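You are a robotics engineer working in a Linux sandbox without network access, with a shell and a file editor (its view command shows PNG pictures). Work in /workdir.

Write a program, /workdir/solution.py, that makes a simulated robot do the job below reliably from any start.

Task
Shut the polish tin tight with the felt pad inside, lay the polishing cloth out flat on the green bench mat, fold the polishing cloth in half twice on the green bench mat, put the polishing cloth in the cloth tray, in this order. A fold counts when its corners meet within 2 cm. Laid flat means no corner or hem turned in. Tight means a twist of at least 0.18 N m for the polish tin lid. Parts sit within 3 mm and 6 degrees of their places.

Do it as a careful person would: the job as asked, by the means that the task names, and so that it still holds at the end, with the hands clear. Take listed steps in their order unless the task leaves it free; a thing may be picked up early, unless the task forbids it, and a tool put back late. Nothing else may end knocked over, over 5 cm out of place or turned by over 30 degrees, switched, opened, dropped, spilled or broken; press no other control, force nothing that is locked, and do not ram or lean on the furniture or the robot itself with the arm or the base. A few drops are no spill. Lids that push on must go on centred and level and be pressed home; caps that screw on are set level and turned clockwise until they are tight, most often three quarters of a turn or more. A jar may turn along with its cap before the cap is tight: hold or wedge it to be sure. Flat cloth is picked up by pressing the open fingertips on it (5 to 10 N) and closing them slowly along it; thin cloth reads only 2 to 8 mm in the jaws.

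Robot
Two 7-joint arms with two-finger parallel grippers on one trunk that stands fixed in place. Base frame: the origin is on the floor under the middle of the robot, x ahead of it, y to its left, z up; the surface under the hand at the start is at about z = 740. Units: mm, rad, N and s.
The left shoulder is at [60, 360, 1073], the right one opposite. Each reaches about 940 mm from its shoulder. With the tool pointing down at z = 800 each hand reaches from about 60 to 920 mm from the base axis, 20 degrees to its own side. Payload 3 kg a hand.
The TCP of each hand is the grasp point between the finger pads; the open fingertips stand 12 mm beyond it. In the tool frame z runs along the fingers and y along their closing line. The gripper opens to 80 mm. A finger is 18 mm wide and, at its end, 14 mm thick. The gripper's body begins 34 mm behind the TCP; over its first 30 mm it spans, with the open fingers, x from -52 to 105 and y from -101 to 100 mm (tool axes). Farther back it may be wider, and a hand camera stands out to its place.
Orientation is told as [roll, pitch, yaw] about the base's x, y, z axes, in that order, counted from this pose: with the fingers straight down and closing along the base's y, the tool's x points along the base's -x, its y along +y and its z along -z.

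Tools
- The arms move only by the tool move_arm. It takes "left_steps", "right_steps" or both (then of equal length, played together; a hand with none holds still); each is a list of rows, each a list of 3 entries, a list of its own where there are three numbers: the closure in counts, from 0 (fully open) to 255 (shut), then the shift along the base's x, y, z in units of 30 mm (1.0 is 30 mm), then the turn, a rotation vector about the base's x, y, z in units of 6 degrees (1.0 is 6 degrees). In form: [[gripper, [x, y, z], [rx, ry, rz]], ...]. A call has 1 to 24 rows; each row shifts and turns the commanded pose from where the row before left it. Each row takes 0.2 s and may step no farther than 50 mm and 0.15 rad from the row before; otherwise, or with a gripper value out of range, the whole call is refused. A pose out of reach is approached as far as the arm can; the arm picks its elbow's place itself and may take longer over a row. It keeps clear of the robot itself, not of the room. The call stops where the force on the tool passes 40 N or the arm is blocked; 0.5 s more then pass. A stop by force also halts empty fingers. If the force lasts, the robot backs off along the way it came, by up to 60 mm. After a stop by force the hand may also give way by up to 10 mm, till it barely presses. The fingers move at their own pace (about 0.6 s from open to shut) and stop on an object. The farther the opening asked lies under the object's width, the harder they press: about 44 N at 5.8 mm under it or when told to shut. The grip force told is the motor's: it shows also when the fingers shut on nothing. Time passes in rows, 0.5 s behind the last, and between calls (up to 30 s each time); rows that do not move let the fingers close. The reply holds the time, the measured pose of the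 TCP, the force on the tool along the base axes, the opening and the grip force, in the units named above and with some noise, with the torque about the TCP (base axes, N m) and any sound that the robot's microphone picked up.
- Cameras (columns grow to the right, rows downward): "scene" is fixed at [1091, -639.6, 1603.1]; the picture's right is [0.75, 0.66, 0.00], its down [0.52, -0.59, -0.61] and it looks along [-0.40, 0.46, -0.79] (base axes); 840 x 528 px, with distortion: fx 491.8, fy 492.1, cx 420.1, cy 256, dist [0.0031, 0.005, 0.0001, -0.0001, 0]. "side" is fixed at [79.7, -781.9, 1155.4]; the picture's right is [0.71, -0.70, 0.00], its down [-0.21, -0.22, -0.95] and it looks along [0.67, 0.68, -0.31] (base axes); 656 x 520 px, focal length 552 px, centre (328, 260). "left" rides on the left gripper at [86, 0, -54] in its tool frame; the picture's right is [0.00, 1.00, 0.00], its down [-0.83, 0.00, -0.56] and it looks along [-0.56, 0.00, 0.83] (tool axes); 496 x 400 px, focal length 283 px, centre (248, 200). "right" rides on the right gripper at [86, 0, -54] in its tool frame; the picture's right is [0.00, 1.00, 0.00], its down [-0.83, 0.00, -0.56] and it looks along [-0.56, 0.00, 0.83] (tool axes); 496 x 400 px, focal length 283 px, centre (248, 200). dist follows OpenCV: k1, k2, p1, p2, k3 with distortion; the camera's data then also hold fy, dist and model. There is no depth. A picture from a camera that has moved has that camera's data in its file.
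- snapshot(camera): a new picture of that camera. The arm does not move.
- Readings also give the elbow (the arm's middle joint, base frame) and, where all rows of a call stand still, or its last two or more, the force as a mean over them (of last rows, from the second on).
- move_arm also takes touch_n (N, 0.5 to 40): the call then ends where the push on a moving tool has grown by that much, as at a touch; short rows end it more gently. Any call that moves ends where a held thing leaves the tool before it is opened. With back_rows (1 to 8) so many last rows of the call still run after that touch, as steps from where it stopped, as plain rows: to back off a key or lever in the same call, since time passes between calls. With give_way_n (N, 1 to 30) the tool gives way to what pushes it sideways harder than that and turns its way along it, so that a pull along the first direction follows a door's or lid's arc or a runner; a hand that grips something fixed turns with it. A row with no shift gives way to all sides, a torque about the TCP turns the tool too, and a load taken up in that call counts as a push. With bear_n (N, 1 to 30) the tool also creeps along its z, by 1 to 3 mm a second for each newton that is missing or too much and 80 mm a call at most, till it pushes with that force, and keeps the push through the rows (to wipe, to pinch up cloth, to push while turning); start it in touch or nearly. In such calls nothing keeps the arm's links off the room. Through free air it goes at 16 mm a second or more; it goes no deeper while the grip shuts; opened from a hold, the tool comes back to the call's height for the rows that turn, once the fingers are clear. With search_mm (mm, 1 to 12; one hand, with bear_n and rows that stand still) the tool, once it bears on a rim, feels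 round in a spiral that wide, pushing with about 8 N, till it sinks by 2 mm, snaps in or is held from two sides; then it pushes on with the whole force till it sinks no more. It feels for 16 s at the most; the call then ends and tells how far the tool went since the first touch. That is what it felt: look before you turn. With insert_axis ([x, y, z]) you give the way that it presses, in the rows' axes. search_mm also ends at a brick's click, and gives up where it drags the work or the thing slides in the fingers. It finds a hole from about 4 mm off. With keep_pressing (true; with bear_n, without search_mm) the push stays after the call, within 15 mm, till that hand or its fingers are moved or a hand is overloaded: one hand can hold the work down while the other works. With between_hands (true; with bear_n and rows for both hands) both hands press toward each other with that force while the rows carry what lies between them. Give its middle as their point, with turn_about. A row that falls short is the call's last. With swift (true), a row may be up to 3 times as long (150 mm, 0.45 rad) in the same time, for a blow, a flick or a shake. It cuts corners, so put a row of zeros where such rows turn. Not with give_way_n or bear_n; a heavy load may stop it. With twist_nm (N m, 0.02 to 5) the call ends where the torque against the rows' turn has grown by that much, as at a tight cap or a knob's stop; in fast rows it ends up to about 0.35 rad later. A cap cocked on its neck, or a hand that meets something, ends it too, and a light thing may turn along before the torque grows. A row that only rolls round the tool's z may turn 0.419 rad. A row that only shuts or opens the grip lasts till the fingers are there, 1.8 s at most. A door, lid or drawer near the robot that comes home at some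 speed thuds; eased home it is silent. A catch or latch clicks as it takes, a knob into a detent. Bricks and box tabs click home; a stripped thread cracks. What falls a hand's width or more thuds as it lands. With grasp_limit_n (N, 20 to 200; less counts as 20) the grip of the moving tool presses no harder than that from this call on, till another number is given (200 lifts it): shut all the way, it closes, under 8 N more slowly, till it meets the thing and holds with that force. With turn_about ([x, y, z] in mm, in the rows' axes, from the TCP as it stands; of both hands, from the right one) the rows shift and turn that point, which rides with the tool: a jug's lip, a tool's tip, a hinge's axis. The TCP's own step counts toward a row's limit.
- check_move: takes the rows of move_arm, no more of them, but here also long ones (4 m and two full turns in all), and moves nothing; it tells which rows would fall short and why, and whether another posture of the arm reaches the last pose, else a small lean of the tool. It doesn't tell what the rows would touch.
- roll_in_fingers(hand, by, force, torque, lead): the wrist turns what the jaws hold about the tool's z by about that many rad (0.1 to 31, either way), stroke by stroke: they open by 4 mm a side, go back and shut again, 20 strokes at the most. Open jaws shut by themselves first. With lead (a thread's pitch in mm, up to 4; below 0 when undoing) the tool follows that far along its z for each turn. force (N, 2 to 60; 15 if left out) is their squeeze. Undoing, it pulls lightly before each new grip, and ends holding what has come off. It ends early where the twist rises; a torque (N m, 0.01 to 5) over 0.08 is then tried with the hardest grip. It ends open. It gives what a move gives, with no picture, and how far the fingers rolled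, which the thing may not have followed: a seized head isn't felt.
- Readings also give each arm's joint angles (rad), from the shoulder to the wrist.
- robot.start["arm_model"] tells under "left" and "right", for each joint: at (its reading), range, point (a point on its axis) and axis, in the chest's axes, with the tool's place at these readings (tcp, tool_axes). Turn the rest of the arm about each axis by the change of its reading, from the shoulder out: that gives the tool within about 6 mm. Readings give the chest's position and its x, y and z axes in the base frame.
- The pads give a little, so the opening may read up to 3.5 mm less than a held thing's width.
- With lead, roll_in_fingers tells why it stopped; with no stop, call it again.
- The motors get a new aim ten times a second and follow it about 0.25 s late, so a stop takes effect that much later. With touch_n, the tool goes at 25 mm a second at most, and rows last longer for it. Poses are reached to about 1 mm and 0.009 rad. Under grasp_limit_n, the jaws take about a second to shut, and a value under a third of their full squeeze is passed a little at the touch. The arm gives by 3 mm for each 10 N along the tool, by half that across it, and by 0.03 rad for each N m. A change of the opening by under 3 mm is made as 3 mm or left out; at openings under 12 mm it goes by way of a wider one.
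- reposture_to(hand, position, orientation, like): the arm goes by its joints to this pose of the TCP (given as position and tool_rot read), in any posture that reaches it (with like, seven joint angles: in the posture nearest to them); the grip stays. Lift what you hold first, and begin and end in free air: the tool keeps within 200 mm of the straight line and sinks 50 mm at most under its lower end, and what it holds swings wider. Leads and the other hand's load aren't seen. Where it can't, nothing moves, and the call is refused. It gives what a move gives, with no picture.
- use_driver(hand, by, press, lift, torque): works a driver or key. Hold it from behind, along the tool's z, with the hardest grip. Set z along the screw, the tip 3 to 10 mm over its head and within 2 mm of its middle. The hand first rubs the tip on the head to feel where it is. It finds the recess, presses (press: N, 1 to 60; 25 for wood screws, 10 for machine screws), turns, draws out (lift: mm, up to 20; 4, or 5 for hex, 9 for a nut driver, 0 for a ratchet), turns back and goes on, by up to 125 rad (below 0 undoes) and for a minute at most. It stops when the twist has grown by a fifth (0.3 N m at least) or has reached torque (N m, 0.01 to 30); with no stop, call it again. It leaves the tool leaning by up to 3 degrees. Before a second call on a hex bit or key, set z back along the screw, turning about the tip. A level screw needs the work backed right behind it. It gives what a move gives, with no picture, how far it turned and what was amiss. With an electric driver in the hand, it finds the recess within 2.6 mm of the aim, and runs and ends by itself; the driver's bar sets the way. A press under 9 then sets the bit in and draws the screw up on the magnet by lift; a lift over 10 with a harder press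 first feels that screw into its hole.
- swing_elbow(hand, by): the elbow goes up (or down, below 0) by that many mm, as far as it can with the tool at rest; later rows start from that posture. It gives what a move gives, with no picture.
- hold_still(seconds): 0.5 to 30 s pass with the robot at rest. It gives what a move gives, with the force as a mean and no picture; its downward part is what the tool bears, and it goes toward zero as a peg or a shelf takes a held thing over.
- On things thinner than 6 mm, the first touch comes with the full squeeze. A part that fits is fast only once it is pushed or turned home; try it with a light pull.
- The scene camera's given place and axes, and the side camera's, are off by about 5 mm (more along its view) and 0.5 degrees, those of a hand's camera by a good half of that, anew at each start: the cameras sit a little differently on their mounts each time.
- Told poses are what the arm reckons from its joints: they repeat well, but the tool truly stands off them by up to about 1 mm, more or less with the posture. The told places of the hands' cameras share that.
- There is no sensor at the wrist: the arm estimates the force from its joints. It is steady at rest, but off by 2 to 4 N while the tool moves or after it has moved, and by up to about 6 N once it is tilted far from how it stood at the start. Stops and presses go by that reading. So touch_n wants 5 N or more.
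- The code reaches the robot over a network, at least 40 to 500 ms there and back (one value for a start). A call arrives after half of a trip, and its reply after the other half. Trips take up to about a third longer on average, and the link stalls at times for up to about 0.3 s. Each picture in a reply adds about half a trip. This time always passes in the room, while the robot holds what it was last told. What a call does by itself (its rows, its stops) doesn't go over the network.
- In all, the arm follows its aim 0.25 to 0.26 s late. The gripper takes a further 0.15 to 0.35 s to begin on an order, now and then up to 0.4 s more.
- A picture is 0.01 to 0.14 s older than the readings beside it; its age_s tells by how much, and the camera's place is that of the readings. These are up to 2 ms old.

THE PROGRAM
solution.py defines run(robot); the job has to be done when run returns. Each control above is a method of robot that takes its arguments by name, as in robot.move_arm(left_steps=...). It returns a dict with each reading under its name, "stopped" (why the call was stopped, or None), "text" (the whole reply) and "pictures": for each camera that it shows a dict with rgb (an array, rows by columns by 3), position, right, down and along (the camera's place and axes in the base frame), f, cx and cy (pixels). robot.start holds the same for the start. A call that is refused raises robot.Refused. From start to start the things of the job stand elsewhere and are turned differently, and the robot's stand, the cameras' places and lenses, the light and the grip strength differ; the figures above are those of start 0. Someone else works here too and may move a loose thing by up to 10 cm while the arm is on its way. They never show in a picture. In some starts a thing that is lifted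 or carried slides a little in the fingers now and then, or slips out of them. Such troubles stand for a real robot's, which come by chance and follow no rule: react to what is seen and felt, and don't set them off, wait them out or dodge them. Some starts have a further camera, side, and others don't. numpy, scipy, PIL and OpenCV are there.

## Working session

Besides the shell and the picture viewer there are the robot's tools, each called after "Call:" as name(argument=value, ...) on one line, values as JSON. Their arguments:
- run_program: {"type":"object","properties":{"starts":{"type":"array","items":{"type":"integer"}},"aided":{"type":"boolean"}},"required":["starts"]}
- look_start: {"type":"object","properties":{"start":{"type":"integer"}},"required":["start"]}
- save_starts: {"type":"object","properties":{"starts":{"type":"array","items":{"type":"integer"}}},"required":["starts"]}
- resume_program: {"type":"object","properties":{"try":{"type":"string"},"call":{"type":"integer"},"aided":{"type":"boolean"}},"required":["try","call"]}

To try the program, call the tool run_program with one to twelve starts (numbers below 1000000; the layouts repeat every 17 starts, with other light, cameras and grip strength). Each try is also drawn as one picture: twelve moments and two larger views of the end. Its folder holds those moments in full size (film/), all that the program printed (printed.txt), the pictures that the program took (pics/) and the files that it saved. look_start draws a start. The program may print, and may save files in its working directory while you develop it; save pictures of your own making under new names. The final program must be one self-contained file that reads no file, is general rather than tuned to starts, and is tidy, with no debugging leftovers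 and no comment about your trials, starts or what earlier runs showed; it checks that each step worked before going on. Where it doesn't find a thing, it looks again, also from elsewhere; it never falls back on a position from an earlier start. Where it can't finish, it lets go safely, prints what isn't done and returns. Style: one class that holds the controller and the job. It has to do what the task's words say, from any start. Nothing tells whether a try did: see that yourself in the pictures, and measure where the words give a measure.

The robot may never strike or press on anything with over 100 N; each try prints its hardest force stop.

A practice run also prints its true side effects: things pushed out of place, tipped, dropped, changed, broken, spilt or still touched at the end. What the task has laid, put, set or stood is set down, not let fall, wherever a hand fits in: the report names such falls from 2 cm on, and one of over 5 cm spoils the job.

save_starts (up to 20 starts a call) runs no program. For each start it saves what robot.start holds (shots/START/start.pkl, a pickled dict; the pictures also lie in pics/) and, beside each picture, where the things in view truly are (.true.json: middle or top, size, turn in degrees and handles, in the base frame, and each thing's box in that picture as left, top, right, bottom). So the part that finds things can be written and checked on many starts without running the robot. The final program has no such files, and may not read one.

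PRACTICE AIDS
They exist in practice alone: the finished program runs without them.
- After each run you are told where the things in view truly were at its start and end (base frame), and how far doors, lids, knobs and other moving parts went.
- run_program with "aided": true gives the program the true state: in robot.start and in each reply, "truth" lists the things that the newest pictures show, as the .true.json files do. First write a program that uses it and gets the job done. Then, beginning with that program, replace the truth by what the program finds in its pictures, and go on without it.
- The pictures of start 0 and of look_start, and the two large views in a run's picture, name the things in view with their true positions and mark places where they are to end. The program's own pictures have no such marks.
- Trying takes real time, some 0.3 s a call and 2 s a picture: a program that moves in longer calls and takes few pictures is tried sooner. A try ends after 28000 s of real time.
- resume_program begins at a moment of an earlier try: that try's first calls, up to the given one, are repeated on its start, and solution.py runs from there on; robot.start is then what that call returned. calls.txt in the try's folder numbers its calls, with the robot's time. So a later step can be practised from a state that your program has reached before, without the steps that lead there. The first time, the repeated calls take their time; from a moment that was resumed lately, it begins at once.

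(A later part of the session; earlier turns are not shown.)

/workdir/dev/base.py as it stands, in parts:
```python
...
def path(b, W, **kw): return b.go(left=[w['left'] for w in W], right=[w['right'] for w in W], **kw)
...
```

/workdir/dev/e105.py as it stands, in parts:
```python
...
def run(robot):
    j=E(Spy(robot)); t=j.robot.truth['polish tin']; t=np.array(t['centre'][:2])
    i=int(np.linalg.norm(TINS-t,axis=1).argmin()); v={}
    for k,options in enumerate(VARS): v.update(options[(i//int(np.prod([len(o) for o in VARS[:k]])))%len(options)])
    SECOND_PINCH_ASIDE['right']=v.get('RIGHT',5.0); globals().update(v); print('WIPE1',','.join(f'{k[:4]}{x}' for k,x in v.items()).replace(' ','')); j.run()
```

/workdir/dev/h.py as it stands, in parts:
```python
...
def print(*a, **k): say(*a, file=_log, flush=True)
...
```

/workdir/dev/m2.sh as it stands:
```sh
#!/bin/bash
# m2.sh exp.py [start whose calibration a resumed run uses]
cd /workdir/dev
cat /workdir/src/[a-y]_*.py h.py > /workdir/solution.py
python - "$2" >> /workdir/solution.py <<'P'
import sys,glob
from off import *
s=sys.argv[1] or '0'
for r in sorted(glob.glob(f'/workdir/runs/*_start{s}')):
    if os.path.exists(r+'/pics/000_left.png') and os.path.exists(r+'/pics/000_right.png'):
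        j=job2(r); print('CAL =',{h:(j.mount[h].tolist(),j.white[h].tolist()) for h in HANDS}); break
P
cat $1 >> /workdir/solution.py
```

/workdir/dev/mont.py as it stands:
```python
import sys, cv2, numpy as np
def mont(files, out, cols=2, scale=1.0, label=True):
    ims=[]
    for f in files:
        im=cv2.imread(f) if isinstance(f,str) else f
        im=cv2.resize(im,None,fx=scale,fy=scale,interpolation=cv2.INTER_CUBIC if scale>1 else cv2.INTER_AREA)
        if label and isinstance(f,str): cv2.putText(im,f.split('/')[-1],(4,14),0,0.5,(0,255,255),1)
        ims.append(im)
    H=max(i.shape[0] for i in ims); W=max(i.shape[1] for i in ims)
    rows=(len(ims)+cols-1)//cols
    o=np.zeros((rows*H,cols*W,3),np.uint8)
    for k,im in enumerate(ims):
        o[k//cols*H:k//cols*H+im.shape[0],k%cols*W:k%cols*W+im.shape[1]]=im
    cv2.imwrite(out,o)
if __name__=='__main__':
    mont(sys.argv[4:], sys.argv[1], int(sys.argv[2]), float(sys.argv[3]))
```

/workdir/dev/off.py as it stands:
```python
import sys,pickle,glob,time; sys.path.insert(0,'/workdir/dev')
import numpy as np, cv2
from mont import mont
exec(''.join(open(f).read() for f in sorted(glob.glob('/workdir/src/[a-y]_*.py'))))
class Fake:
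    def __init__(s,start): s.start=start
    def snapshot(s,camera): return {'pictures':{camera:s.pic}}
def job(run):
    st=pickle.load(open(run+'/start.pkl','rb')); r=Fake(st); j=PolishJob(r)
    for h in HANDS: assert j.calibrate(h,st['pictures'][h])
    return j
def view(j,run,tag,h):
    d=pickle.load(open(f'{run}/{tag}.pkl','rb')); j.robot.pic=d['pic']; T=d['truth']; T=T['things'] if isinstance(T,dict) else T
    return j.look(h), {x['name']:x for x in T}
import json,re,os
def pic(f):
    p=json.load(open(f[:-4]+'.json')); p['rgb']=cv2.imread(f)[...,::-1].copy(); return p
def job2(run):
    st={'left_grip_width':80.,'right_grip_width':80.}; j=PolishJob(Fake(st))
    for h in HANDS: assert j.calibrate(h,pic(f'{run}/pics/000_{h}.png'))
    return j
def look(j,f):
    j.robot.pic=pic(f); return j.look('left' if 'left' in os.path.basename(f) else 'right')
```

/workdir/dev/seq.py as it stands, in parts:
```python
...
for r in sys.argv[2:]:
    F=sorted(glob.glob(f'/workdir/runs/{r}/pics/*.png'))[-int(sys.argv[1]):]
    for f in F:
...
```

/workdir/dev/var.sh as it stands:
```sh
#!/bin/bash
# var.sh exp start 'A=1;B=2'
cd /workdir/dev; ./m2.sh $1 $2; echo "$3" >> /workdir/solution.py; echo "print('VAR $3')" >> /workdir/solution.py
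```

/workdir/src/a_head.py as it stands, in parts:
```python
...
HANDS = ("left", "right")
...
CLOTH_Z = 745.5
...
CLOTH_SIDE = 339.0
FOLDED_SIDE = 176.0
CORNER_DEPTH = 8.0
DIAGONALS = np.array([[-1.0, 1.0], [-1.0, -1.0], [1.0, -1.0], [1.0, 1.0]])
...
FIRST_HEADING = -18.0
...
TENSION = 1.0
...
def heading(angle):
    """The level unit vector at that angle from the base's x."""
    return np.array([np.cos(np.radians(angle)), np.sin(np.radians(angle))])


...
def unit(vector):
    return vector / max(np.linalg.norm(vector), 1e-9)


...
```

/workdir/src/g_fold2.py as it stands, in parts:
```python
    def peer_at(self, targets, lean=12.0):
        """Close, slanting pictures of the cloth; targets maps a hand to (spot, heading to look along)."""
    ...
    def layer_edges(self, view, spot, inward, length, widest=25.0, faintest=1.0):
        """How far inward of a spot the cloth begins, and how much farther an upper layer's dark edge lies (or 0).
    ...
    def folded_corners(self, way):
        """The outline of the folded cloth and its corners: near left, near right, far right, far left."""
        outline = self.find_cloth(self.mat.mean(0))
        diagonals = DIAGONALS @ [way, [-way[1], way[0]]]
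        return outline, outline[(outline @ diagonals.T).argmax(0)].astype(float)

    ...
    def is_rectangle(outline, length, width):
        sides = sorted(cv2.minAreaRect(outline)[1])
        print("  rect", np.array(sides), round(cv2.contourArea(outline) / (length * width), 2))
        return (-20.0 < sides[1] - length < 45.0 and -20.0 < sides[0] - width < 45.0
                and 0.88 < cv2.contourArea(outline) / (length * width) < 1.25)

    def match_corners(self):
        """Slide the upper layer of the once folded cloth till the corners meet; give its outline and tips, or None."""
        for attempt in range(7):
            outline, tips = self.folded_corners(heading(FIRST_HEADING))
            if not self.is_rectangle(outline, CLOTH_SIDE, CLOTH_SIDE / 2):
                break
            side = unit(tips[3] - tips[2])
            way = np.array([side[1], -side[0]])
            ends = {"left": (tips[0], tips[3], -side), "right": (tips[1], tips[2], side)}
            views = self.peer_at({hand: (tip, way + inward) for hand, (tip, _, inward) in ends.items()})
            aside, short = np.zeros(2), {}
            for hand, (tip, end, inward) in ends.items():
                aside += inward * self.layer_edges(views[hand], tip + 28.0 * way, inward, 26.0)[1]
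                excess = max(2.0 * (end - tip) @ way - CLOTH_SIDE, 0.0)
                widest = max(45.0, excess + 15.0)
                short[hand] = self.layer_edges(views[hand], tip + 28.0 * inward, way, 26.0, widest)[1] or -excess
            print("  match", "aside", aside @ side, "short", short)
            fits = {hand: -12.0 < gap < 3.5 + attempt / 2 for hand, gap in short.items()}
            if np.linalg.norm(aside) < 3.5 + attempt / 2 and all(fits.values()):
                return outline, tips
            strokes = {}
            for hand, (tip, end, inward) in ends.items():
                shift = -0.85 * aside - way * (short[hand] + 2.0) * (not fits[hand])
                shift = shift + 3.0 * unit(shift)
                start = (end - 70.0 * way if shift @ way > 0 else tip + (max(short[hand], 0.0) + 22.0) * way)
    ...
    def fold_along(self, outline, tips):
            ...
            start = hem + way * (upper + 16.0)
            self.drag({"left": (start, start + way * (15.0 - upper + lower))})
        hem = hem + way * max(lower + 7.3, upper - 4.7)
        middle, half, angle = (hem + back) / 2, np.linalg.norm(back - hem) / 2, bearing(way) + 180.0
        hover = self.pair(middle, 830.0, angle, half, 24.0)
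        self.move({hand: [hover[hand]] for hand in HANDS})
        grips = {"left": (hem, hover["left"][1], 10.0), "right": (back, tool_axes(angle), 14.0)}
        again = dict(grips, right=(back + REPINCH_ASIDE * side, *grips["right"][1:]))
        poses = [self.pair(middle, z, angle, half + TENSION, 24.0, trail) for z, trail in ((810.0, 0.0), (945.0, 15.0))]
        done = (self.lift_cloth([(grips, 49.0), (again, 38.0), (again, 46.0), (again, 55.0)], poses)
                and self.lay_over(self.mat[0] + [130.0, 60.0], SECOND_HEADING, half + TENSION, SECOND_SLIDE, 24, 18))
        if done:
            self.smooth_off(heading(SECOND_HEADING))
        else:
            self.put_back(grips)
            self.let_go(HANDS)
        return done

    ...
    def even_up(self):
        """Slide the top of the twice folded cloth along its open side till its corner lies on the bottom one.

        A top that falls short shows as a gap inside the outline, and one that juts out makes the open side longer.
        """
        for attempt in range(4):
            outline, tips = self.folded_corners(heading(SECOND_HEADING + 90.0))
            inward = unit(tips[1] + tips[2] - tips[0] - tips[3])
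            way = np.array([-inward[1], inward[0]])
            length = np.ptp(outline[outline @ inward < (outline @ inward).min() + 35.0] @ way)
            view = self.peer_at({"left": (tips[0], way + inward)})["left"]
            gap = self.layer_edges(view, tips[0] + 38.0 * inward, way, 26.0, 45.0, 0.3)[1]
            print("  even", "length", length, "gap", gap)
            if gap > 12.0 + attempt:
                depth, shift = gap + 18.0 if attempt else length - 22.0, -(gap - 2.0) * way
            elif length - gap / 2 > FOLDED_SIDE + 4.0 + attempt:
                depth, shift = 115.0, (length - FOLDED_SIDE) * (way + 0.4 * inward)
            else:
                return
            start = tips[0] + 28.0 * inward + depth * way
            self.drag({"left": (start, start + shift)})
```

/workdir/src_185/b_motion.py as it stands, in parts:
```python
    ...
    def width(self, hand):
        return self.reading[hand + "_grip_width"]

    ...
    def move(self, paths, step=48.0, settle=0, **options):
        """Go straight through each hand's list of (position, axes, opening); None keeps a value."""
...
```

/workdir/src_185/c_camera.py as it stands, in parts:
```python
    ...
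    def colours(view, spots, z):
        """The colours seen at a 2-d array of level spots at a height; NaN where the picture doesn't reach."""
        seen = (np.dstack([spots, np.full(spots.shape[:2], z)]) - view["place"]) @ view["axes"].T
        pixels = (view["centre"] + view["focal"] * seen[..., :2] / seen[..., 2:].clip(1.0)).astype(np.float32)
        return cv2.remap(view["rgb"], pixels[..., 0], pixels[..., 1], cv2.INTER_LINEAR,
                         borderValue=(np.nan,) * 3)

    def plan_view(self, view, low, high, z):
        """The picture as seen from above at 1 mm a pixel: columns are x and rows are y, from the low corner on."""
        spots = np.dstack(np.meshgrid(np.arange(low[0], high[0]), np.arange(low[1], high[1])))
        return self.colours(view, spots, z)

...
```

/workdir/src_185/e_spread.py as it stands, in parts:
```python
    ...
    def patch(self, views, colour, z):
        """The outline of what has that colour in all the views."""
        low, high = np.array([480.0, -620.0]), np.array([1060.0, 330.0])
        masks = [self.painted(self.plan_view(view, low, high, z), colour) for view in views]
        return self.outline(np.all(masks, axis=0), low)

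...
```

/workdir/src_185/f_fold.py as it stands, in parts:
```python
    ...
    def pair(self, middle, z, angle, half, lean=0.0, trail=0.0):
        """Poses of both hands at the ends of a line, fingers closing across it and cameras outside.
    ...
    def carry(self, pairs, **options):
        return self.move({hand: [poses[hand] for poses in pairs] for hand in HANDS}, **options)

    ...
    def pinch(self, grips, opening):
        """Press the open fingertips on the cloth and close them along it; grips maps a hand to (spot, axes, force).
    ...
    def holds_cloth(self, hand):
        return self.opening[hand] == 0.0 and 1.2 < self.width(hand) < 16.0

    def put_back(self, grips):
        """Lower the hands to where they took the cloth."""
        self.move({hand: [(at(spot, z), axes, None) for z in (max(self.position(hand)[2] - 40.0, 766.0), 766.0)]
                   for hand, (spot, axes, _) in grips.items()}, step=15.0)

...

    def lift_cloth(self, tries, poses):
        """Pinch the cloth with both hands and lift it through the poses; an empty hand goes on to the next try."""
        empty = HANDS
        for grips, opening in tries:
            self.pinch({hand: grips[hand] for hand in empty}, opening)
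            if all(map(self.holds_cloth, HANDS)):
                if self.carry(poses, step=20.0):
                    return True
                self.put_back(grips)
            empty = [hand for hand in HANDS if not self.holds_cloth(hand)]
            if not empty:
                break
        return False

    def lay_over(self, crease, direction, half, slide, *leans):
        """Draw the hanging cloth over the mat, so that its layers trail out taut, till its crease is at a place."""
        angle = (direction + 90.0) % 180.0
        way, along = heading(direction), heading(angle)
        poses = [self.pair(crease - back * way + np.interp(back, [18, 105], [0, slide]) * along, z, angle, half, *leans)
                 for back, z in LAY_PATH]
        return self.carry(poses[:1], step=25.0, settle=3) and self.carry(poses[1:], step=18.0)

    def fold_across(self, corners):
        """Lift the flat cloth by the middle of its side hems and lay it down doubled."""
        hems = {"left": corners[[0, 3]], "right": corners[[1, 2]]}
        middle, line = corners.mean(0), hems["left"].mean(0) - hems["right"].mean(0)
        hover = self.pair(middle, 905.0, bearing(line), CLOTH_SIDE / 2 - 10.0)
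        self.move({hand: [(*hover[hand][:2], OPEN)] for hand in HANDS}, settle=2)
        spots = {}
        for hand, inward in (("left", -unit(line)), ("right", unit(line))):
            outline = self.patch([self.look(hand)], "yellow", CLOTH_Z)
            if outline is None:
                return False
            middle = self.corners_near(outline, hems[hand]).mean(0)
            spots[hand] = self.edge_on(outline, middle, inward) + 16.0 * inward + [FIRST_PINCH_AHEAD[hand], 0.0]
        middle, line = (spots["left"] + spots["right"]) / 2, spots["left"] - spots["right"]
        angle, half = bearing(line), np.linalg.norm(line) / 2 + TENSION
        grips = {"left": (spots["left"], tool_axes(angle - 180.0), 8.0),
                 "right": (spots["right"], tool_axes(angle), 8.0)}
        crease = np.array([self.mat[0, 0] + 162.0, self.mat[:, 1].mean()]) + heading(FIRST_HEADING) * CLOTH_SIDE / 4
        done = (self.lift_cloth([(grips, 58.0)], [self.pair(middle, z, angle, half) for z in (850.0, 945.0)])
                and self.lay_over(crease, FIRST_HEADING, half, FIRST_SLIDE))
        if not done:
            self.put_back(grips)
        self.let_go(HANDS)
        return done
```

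View /workdir/v/m.png

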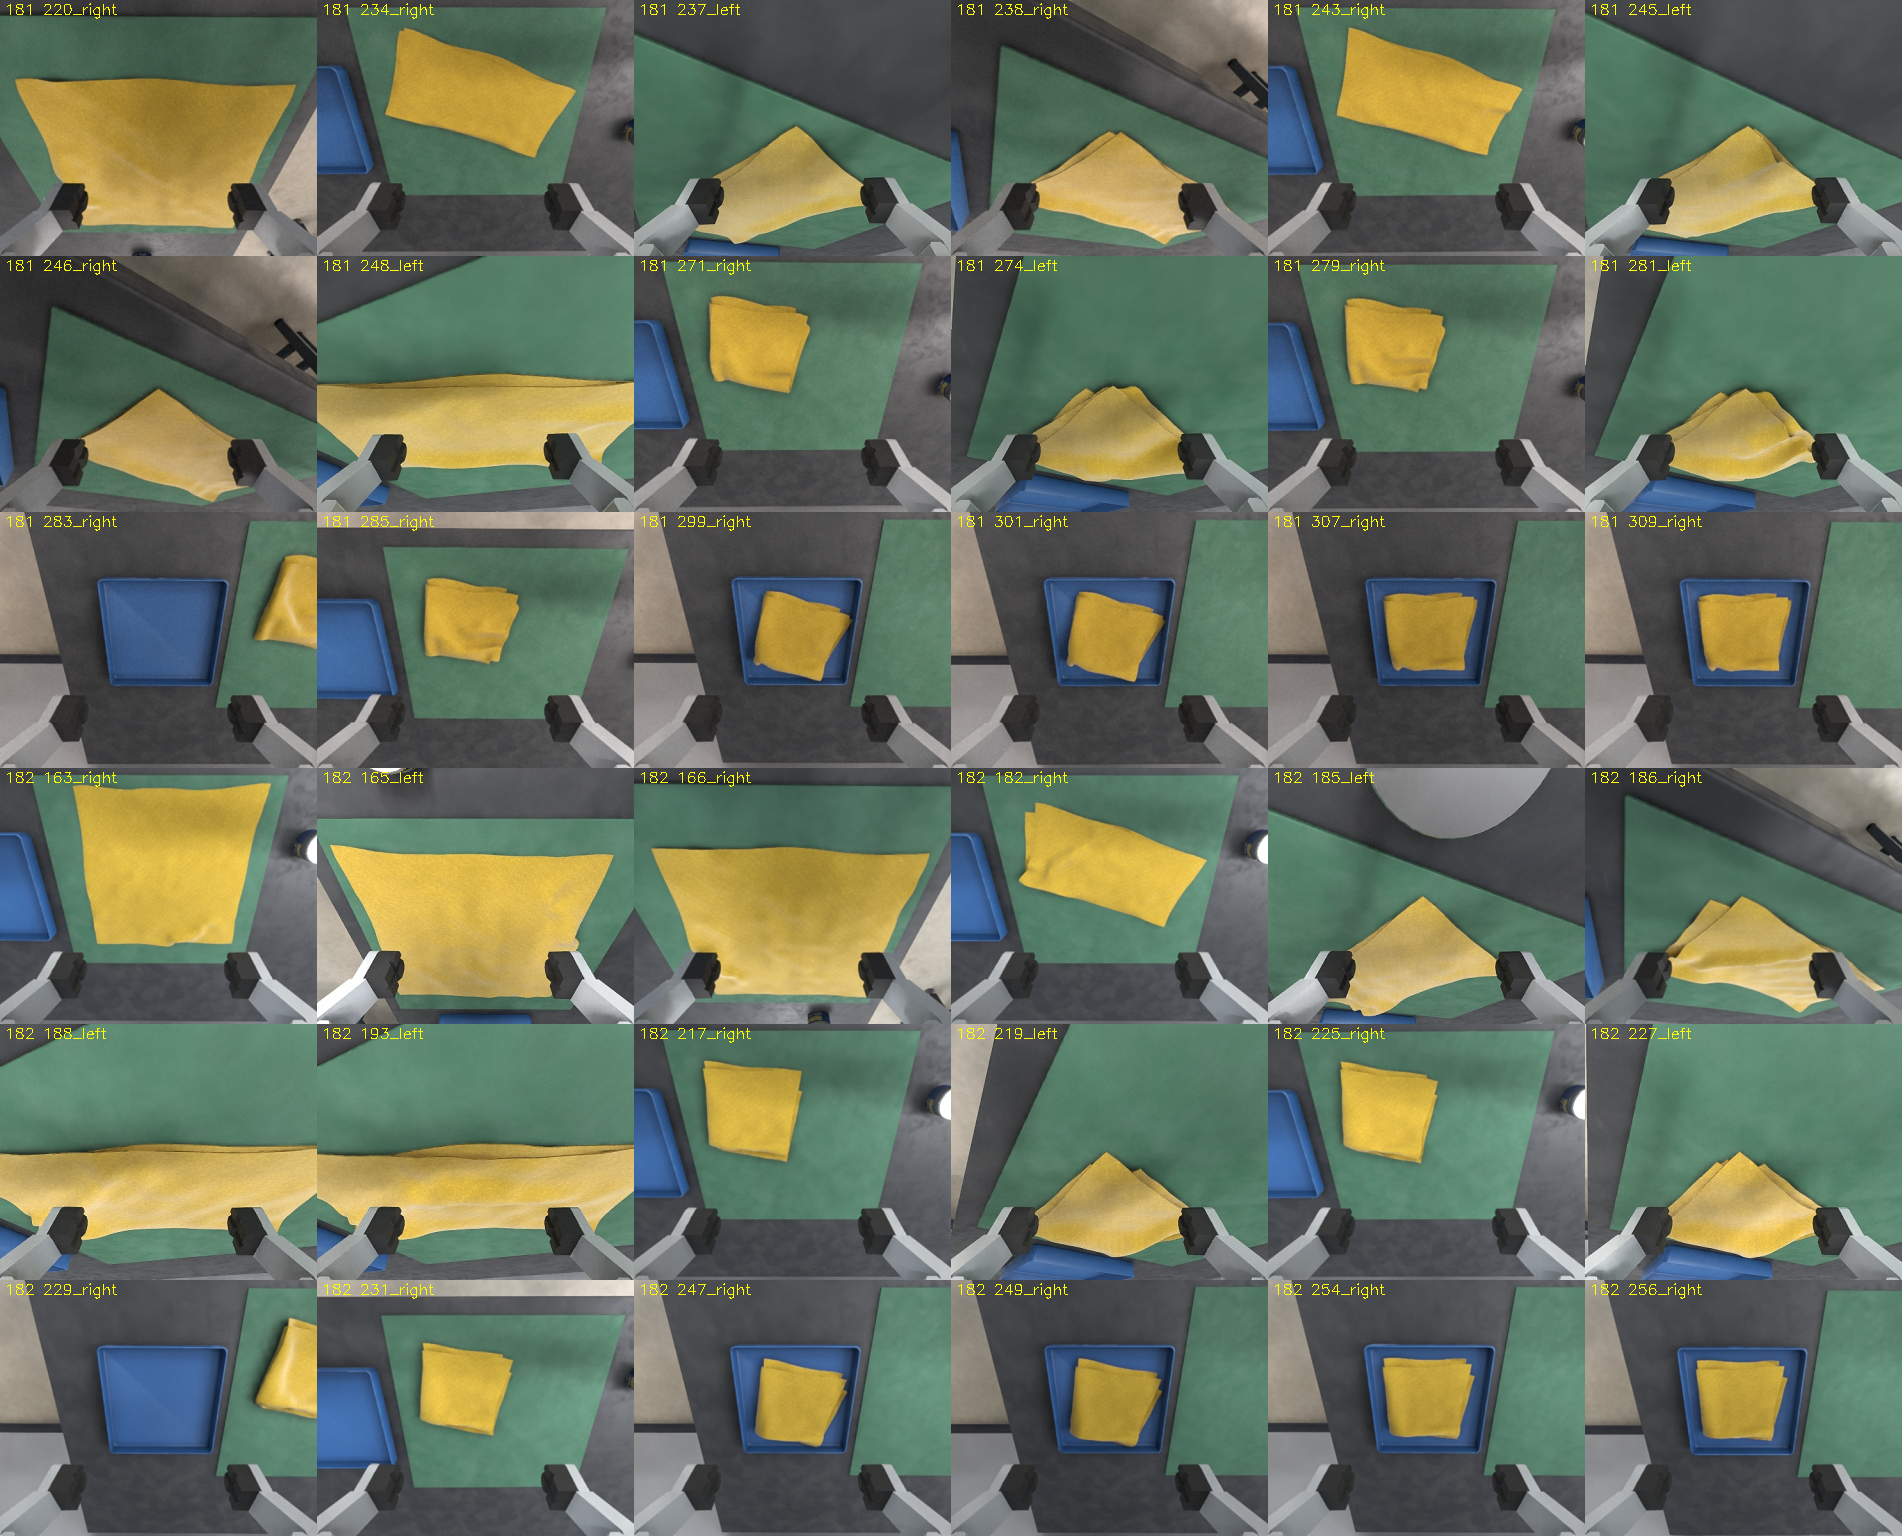

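```bash
cd /workdir/dev; cat > mc.py <<'E'
from off import *
np.set_printoptions(precision=1,suppress=True,linewidth=220)
r='/workdir/runs/186_start182'; j=job2(r)
o=j.patch([look(j,r+'/pics/182_right.png')],'yellow',CLOTH_Z); way=heading(-18); D=DIAGONALS@[way,[-way[1],way[0]]]
tips=o[(o@D.T).argmax(0)].astype(float); print(tips.ravel(), j.is_rectangle(o,339,169.5))
side = unit(tips[3] - tips[2]); way = np.array([side[1], -side[0]])
ends = {"left": (tips[0], tips[3], -side), "right": (tips[1], tips[2], side)}
views={'left':look(j,r+'/pics/185_left.png'),'right':look(j,r+'/pics/186_right.png')}
ims=[]
for h,(tip,end,inward) in ends.items():
    print(h,'aside',j.layer_edges(views[h], tip + 28.0 * way, inward, 26.0),'short',[np.array(j.layer_edges(views[h], tip + s * inward, way, 26.0,45.)) for s in (28,40,55)],'excess',2*(end-tip)@way-339)
    g=np.dstack(np.meshgrid(np.arange(-40,120,1/3),np.arange(130,-40,-1/3)))
    im=np.nan_to_num(j.colours(views[h],tip+g[...,:1]*inward+g[...,1:]*way,CLOTH_Z)).clip(0,255).astype(np.uint8)[...,::-1].copy(); cv2.circle(im,(120,390),3,(0,0,255),1); ims.append(im)
im=np.nan_to_num(j.plan_view(look(j,r+'/pics/182_right.png'),np.array([500,-280.]),np.array([1010,230.]),CLOTH_Z)).clip(0,255).astype(np.uint8)[...,::-1].transpose(1,0,2)[::-1,::-1]
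cv2.imwrite('/workdir/v/m.png',np.hstack(ims+[im]))
E
python mc.py; cd ../runs; python - <<'E'
import glob,re,numpy as np
R=[]
for f in sorted(glob.glob('17[0-9]_*/log.txt')+glob.glob('18[0-9]_*/log.txt')):
    L=open(f).read().split('\n')
    idx=[i for i,l in enumerate(L) if l.startswith('  edges')]
    if not idx: continue
    seg=L[idx[-1]:]; P=[l for l in seg if 'pinched' in l]; H=[l for l in seg if 'HANG' in l]; F=[l for l in seg if 'FOLD2' in l]
    if not(H and F): continue
    c=lambda l:np.array([[float(a),float(b),float(z)] for a,b,z in re.findall(r'[ABCD]\((-?\d+),(-?\d+),z(-?\d+)',l)])
    h,m=c(H[0]),c(F[0]); w=re.findall(r'\d+\.\d',P[0]); e=np.array(re.findall(r'-?\d+\.\d*',seg[0]),float)
    R.append((float(w[0]),float(w[-1]),f.split('/')[0],(m[0,1]+m[3,1]-m[1,1]-m[2,1])/2,m[1,1]-m[2,1],m[0,1]-m[3,1],h[:,1].mean(),h[[1,2],2].mean()-h[[0,3],2].mean(),min(e[0]+e[1],e[2]+e[3])-max(e[0],e[2]),float(F[0].split()[-1])))
for r in sorted(R):
    if r[0]<3.7 or abs(r[3]-5)>6: print('%.1f %.1f %s top-bot %.0f B-Cy %.0f A-Dy %.0f hangy %.0f dz %.0f gap %.0f max %.0f'%r)
print(len(R))
E
```

```text
  rect [177.8 358.8] 1.0
[ 702.  145.  598. -180.  747. -241.  861.   79.] True
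left aside (np.float64(3.3611111111111103), np.float64(0.0)) short [array([-1.4,  0. ]), array([-1.,  0.]), array([-0.9,  0. ])] excess 4.8564779235113065
right aside (np.float64(-12.222222222222216), np.float64(0.0)) short [array([-4.2,  0. ]), array([-3.9,  0. ]), array([-3.4,  0. ])] excess -17.339586075044224
2.1 2.3 178_start1007 top-bot 15 B-Cy -25 A-Dy 9 hangy 14 dz 8 gap -3 max 37
2.5 7.3 185_start1069 top-bot 28 B-Cy 8 A-Dy 7 hangy 15 dz 6 gap 14 max 36
2.9 1.7 178_start1003 top-bot -2 B-Cy -1 A-Dy 4 hangy 2 dz -2 gap 20 max 30
3.0 5.8 185_start1075 top-bot 6 B-Cy 2 A-Dy 0 hangy 14 dz 5 gap 14 max 14
3.0 9.5 185_start1076 top-bot 6 B-Cy 0 A-Dy 5 hangy 10 dz -5 gap 12 max 19
3.2 1.5 178_start1002 top-bot 0 B-Cy 3 A-Dy 8 hangy -2 dz 1 gap 16 max 26
3.2 2.0 170_start144 top-bot 7 B-Cy -7 A-Dy -1 hangy 14 dz 1 gap 13 max 22
3.4 2.1 181_start1038 top-bot 2 B-Cy 2 A-Dy 0 hangy 8 dz 0 gap 14 max 20
3.4 7.0 178_start1008 top-bot 4 B-Cy 2 A-Dy 2 hangy 13 dz -0 gap 18 max 11
3.5 3.5 184_start1059 top-bot 5 B-Cy -11 A-Dy -3 hangy 1 dz 5 gap 11 max 23
3.6 2.0 185_start1074 top-bot 8 B-Cy -10 A-Dy -2 hangy 11 dz 2 gap 16 max 15
3.6 2.2 178_start1009 top-bot 8 B-Cy -8 A-Dy 1 hangy 2 dz 4 gap 18 max 21
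3.6 3.8 184_start1062 top-bot 10 B-Cy -14 A-Dy -2 hangy -2 dz 6 gap 13 max 33
81
```

View /workdir/v/m.png

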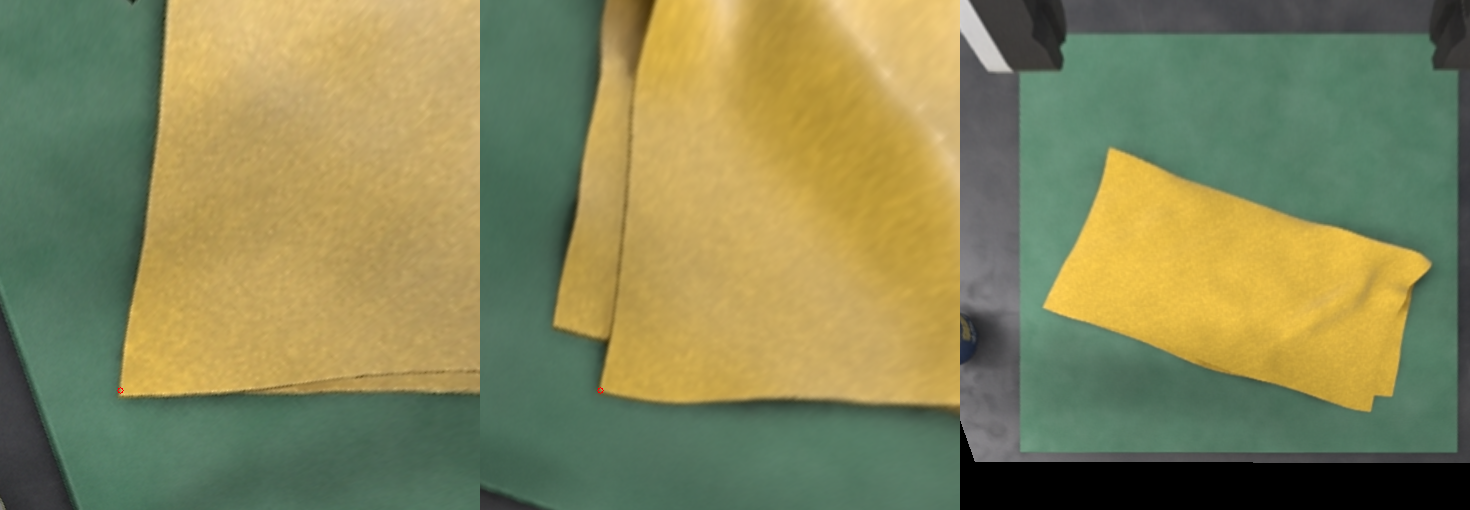

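```bash
cd /workdir; cp -r src src_186; python - <<'E'
p='src/g_fold2.py'; s=open(p).read()
old=s[s.index('    def match_corners'):s.index('            print("  match"')]
new='''    def corner_offsets(self, view, tip, end, way, inward):
        """How far an upper corner lies inward of the lower one, and how far short of it (below 0 if it juts out)."""
        begins, aside = self.layer_edges(view, tip + 28.0 * way, inward, 26.0)
        excess = max(2.0 * (end - tip) @ way - CLOTH_SIDE, 0.0)
        short = self.layer_edges(view, tip + 28.0 * inward, way, 26.0, max(45.0, excess + 15.0))[1]
        if begins < -7.0 and not short:
            begins, aside = self.layer_edges(view, tip + 48.0 * way, inward, 26.0)
            notch = 20.0 + self.layer_edges(view, tip + 20.0 * way + (begins + aside / 3) * inward, way, 2.0)[0]
            excess = max(excess, notch * (aside > 6.0))
        return aside, short or -excess

    def match_corners(self):
        """Slide the upper layer of the once folded cloth till the corners meet; give its outline and tips, or None."""
        for attempt in range(7):
            outline, tips = self.folded_corners(heading(FIRST_HEADING))
            if not self.is_rectangle(outline, CLOTH_SIDE, CLOTH_SIDE / 2):
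                break
            side = unit(tips[3] - tips[2])
            way = np.array([side[1], -side[0]])
            ends = {"left": (tips[0], tips[3], -side), "right": (tips[1], tips[2], side)}
            views = self.peer_at({hand: (tip, way + inward) for hand, (tip, _, inward) in ends.items()})
            aside, short = np.zeros(2), {}
            for hand, (tip, end, inward) in ends.items():
                gap, short[hand] = self.corner_offsets(views[hand], tip, end, way, inward)
                aside += inward * gap
'''
s=s.replace(old,new)
s=s.replace("elif length - gap / 2 > FOLDED_SIDE + 4.0 + attempt:","elif length - gap / 2 > FOLDED_SIDE + 5.0 + 1.5 * attempt:")
s=s.replace("[(grips, 49.0), (again, 38.0), (again, 46.0), (again, 55.0)], poses)","tries, poses)")
s=s.replace("        poses = [self.pair(middle, z, angle, half + TENSION, 24.0, trail)","        tries = [(grips, 49.0, TWO_LAYERS), (again, 38.0, 0.0), (again, 46.0, 0.0), (again, 55.0, 0.0)]\n        poses = [self.pair(middle, z, angle, half + TENSION, 24.0, trail)")
open(p,'w').write(s)
p='src/f_fold.py'; s=open(p).read()
old=s[s.index('    def lift_cloth'):s.index('    def lay_over')]
new='''    def lift_cloth(self, tries, poses):
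        """Pinch the cloth with both hands and lift it through the poses; a hand with no hold goes on to the next try.

        A try is (grips, opening, the least thickness that the left hand has to hold).
        """
        empty = HANDS
        for grips, opening, least in tries:
            self.pinch({hand: grips[hand] for hand in empty}, opening)
            if self.width("left") < least:
                self.move({"left": [(None, None, 30.0)]}, settle=3)
            if all(map(self.holds_cloth, HANDS)):
                if self.carry(poses, step=20.0):
                    return True
                self.put_back(grips)
            empty = [hand for hand in HANDS if not self.holds_cloth(hand)]
            if not empty:
                break
        return False

'''
s=s.replace(old,new).replace("[(grips, 58.0)], [self.pair(middle, z, angle, half) for z in (850.0, 945.0)])","[(grips, 58.0, 0.0)], poses)")
s=s.replace("        done = (self.lift_cloth([(grips, 58.0","        poses = [self.pair(middle, z, angle, half) for z in (850.0, 945.0)]\n        done = (self.lift_cloth([(grips, 58.0")
open(p,'w').write(s)
p='src/a_head.py'; s=open(p).read()
s=s.replace('FOLDED_SIDE = 176.0\n','FOLDED_SIDE = 172.5\nTWO_LAYERS = 2.75\n')
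open(p,'w').write(s)
E
cd dev; cat > mc2.py <<'E'
from off import *
np.set_printoptions(precision=1,suppress=True,linewidth=220)
for r in sorted(glob.glob('/workdir/runs/186_*')+glob.glob('/workdir/runs/175_*')):
    j=job2(r); F=sorted(glob.glob(r+'/pics/*.png')); N=[int(os.path.basename(f)[:3]) for f in F]
    for i in range(len(F)-2):
        if not('right' in F[i] and 'left' in F[i+1] and 'right' in F[i+2] and N[i+2]==N[i+1]+1 and N[i]>30): continue
        o=j.patch([look(j,F[i])],'yellow',CLOTH_Z)
        if o is None or not 0.4<cv2.contourArea(o)/339**2<0.62: continue
        way=heading(-18); D=DIAGONALS@[way,[-way[1],way[0]]]; tips=o[(o@D.T).argmax(0)].astype(float)
        side = unit(tips[3] - tips[2]); way = np.array([side[1], -side[0]])
        ends = {"left": (tips[0], tips[3], -side), "right": (tips[1], tips[2], side)}; V={'left':look(j,F[i+1]),'right':look(j,F[i+2])}
        print(r[-12:],N[i],*[np.r_[j.layer_edges(V[h],t+28*way,w,26.),j.corner_offsets(V[h],t,e,way,w)] for h,(t,e,w) in ends.items()])
E
python mc2.py
```

```text
175_start167 188 [ 5.9  0.   0.  -0. ] [ 1.5  9.2  9.2 -0. ]
175_start167 197 [ 4.4  0.   0.  -0. ] [ 1.6  0.   0.  -8.8]
175_start168 164 [ 2.8  0.   0.  -0. ] [-4.5  6.5  6.5 -7.6]
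175_start168 173 [ 1.2  0.   0.  -0. ] [-0.7  0.   0.  -6.2]
175_start169 191 [ 5.   0.   0.  -0.2] [-7.2  8.8  8.  -6.7]
175_start169 199 [ 2.3  0.   0.  -0. ] [-1.6  0.   0.  -5.7]
175_start170 181 [ 1.8  0.   0.  -0. ] [-0.4  8.5  8.5 -0. ]
175_start170 190 [ 3.6  0.   0.  -0. ] [-3.3  2.2  2.2 -3.1]
175_start171 168 [ 5.7  0.   0.  -0.2] [ 1.6  9.   9.  -0. ]
175_start171 177 [ 4.1  0.   0.  -0. ] [ 0.5  0.   0.  -5.6]
175_start172 180 [ 5.7  0.   0.  -1.3] [ 1.7  6.8  6.8 -0. ]
175_start172 188 [ 3.7  0.   0.  -0. ] [ 0.2  0.   0.  -5. ]
175_start173 186 [ 5.8  0.   0.  -0. ] [-3.7  6.8  6.8 -6.3]
175_start173 194 [ 6.2  0.   0.  -0. ] [-1.5  0.   0.  -5.6]
175_start174 185 [ 4.3  0.   0.  -0.1] [ 0.3  9.   9.  -0. ]
175_start174 193 [ 2.9  0.   0.  -0. ] [ 1.1  0.   0.  -2.4]
175_start175 214 [ 4.9  0.   0.  -0. ] [ 0.  0.  0. -0.]
175_start176 239 [ 3.7  0.   0.  -2. ] [-0.1  9.8  9.8 -0. ]
175_start176 248 [ 2.  0.  0. -0.] [ 1.1  0.   0.  -4.9]
175_start177 216 [ 3.3  0.   0.  -0.7] [-0.4 11.  11.  -0. ]
175_start177 225 [ 1.9  0.   0.  -0. ] [ 0.2  0.   0.  -1.8]
186_start178 191 [ 4.3  0.   0.  -0. ] [ 0.5 11.2 11.2 -0. ]
186_start178 199 [ 2.4  0.   0.  -0. ] [ 1.6  0.   0.  -6.2]
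186_start179 187 [ 3.8  0.   0.  -0. ] [-3.6  7.2  7.2 -8. ]
186_start179 196 [ 3.3  0.   0.  -0. ] [ 1.3  0.   0.  -5.1]
186_start180 179 [ 4.3  0.   0.  -0. ] [ 0.  10.5 10.5 -0. ]
186_start180 188 [ 0.7  2.8  2.8 -0. ] [ 2.5  0.   0.  -0. ]
186_start181 234 [-0.  0.  0. -0.] [ 1.7 10.2 10.2 -0. ]
186_start181 243 [-3.3  0.   0.  -0. ] [ 3.7  0.   0.  -2.3]
186_start182 182 [ 3.4  0.   0.  -4.9] [-12.2   0.   18.  -17.8]
186_start183 191 [ 3.7  0.   0.  -0. ] [-1.3  6.   6.  -2.6]
186_start183 199 [ 3.  0.  0. -0.] [ 0.5  0.   0.  -3.2]
186_start184 181 [ 4.1  0.   0.  -0. ] [ 1.9  8.   8.  -0. ]
186_start184 190 [ 1.6  0.   0.  -0. ] [ 0.2  0.   0.  -0. ]
186_start185 225 [ 5.7  0.   0.  -0. ] [ 0.7  8.8  8.8 -0. ]
186_start185 233 [ 2.7  0.   0.  -0. ] [ 0.5  0.   0.  -0. ]
186_start186 151 [ 7.4  0.   0.  -0. ] [ 0.6  9.   9.  -0. ]
186_start186 160 [ 6.4  0.   0.  -0. ] [-1.5  3.5  3.5 -0. ]
186_start187 167 [ 1.5  0.   0.  -0. ] [-6.9 10.  10.  -6.2]
186_start187 176 [ 1.  0.  0. -0.] [-1.   2.5  2.5 -5.5]
186_start188 175 [ 4.1  0.   0.  -0.1] [ 0.6  9.5  9.5 -0. ]
186_start188 184 [ 3.5  0.   0.  -0. ] [ 0.2  0.   0.  -0. ]
186_start189 213 [ 3.8  0.   0.  -0. ] [ 0.9  9.   9.  -0. ]
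186_start189 222 [ 3.3  0.   0.  -0. ] [-0.6  0.   0.  -4.3]
```

```bash
cd /workdir/dev; sed -i "s/SECOND_PINCH_ASIDE\['right'\]=v.get('RIGHT',5.0); //" e105.py; ./var.sh e105.py 103 'ROUNDS=2;VARS=[[dict(TWO_LAYERS=2.75),dict(TWO_LAYERS=20.0),dict(TWO_LAYERS=2.75)]]'; python -m py_compile ../solution.py
```

```text
(no output)
```

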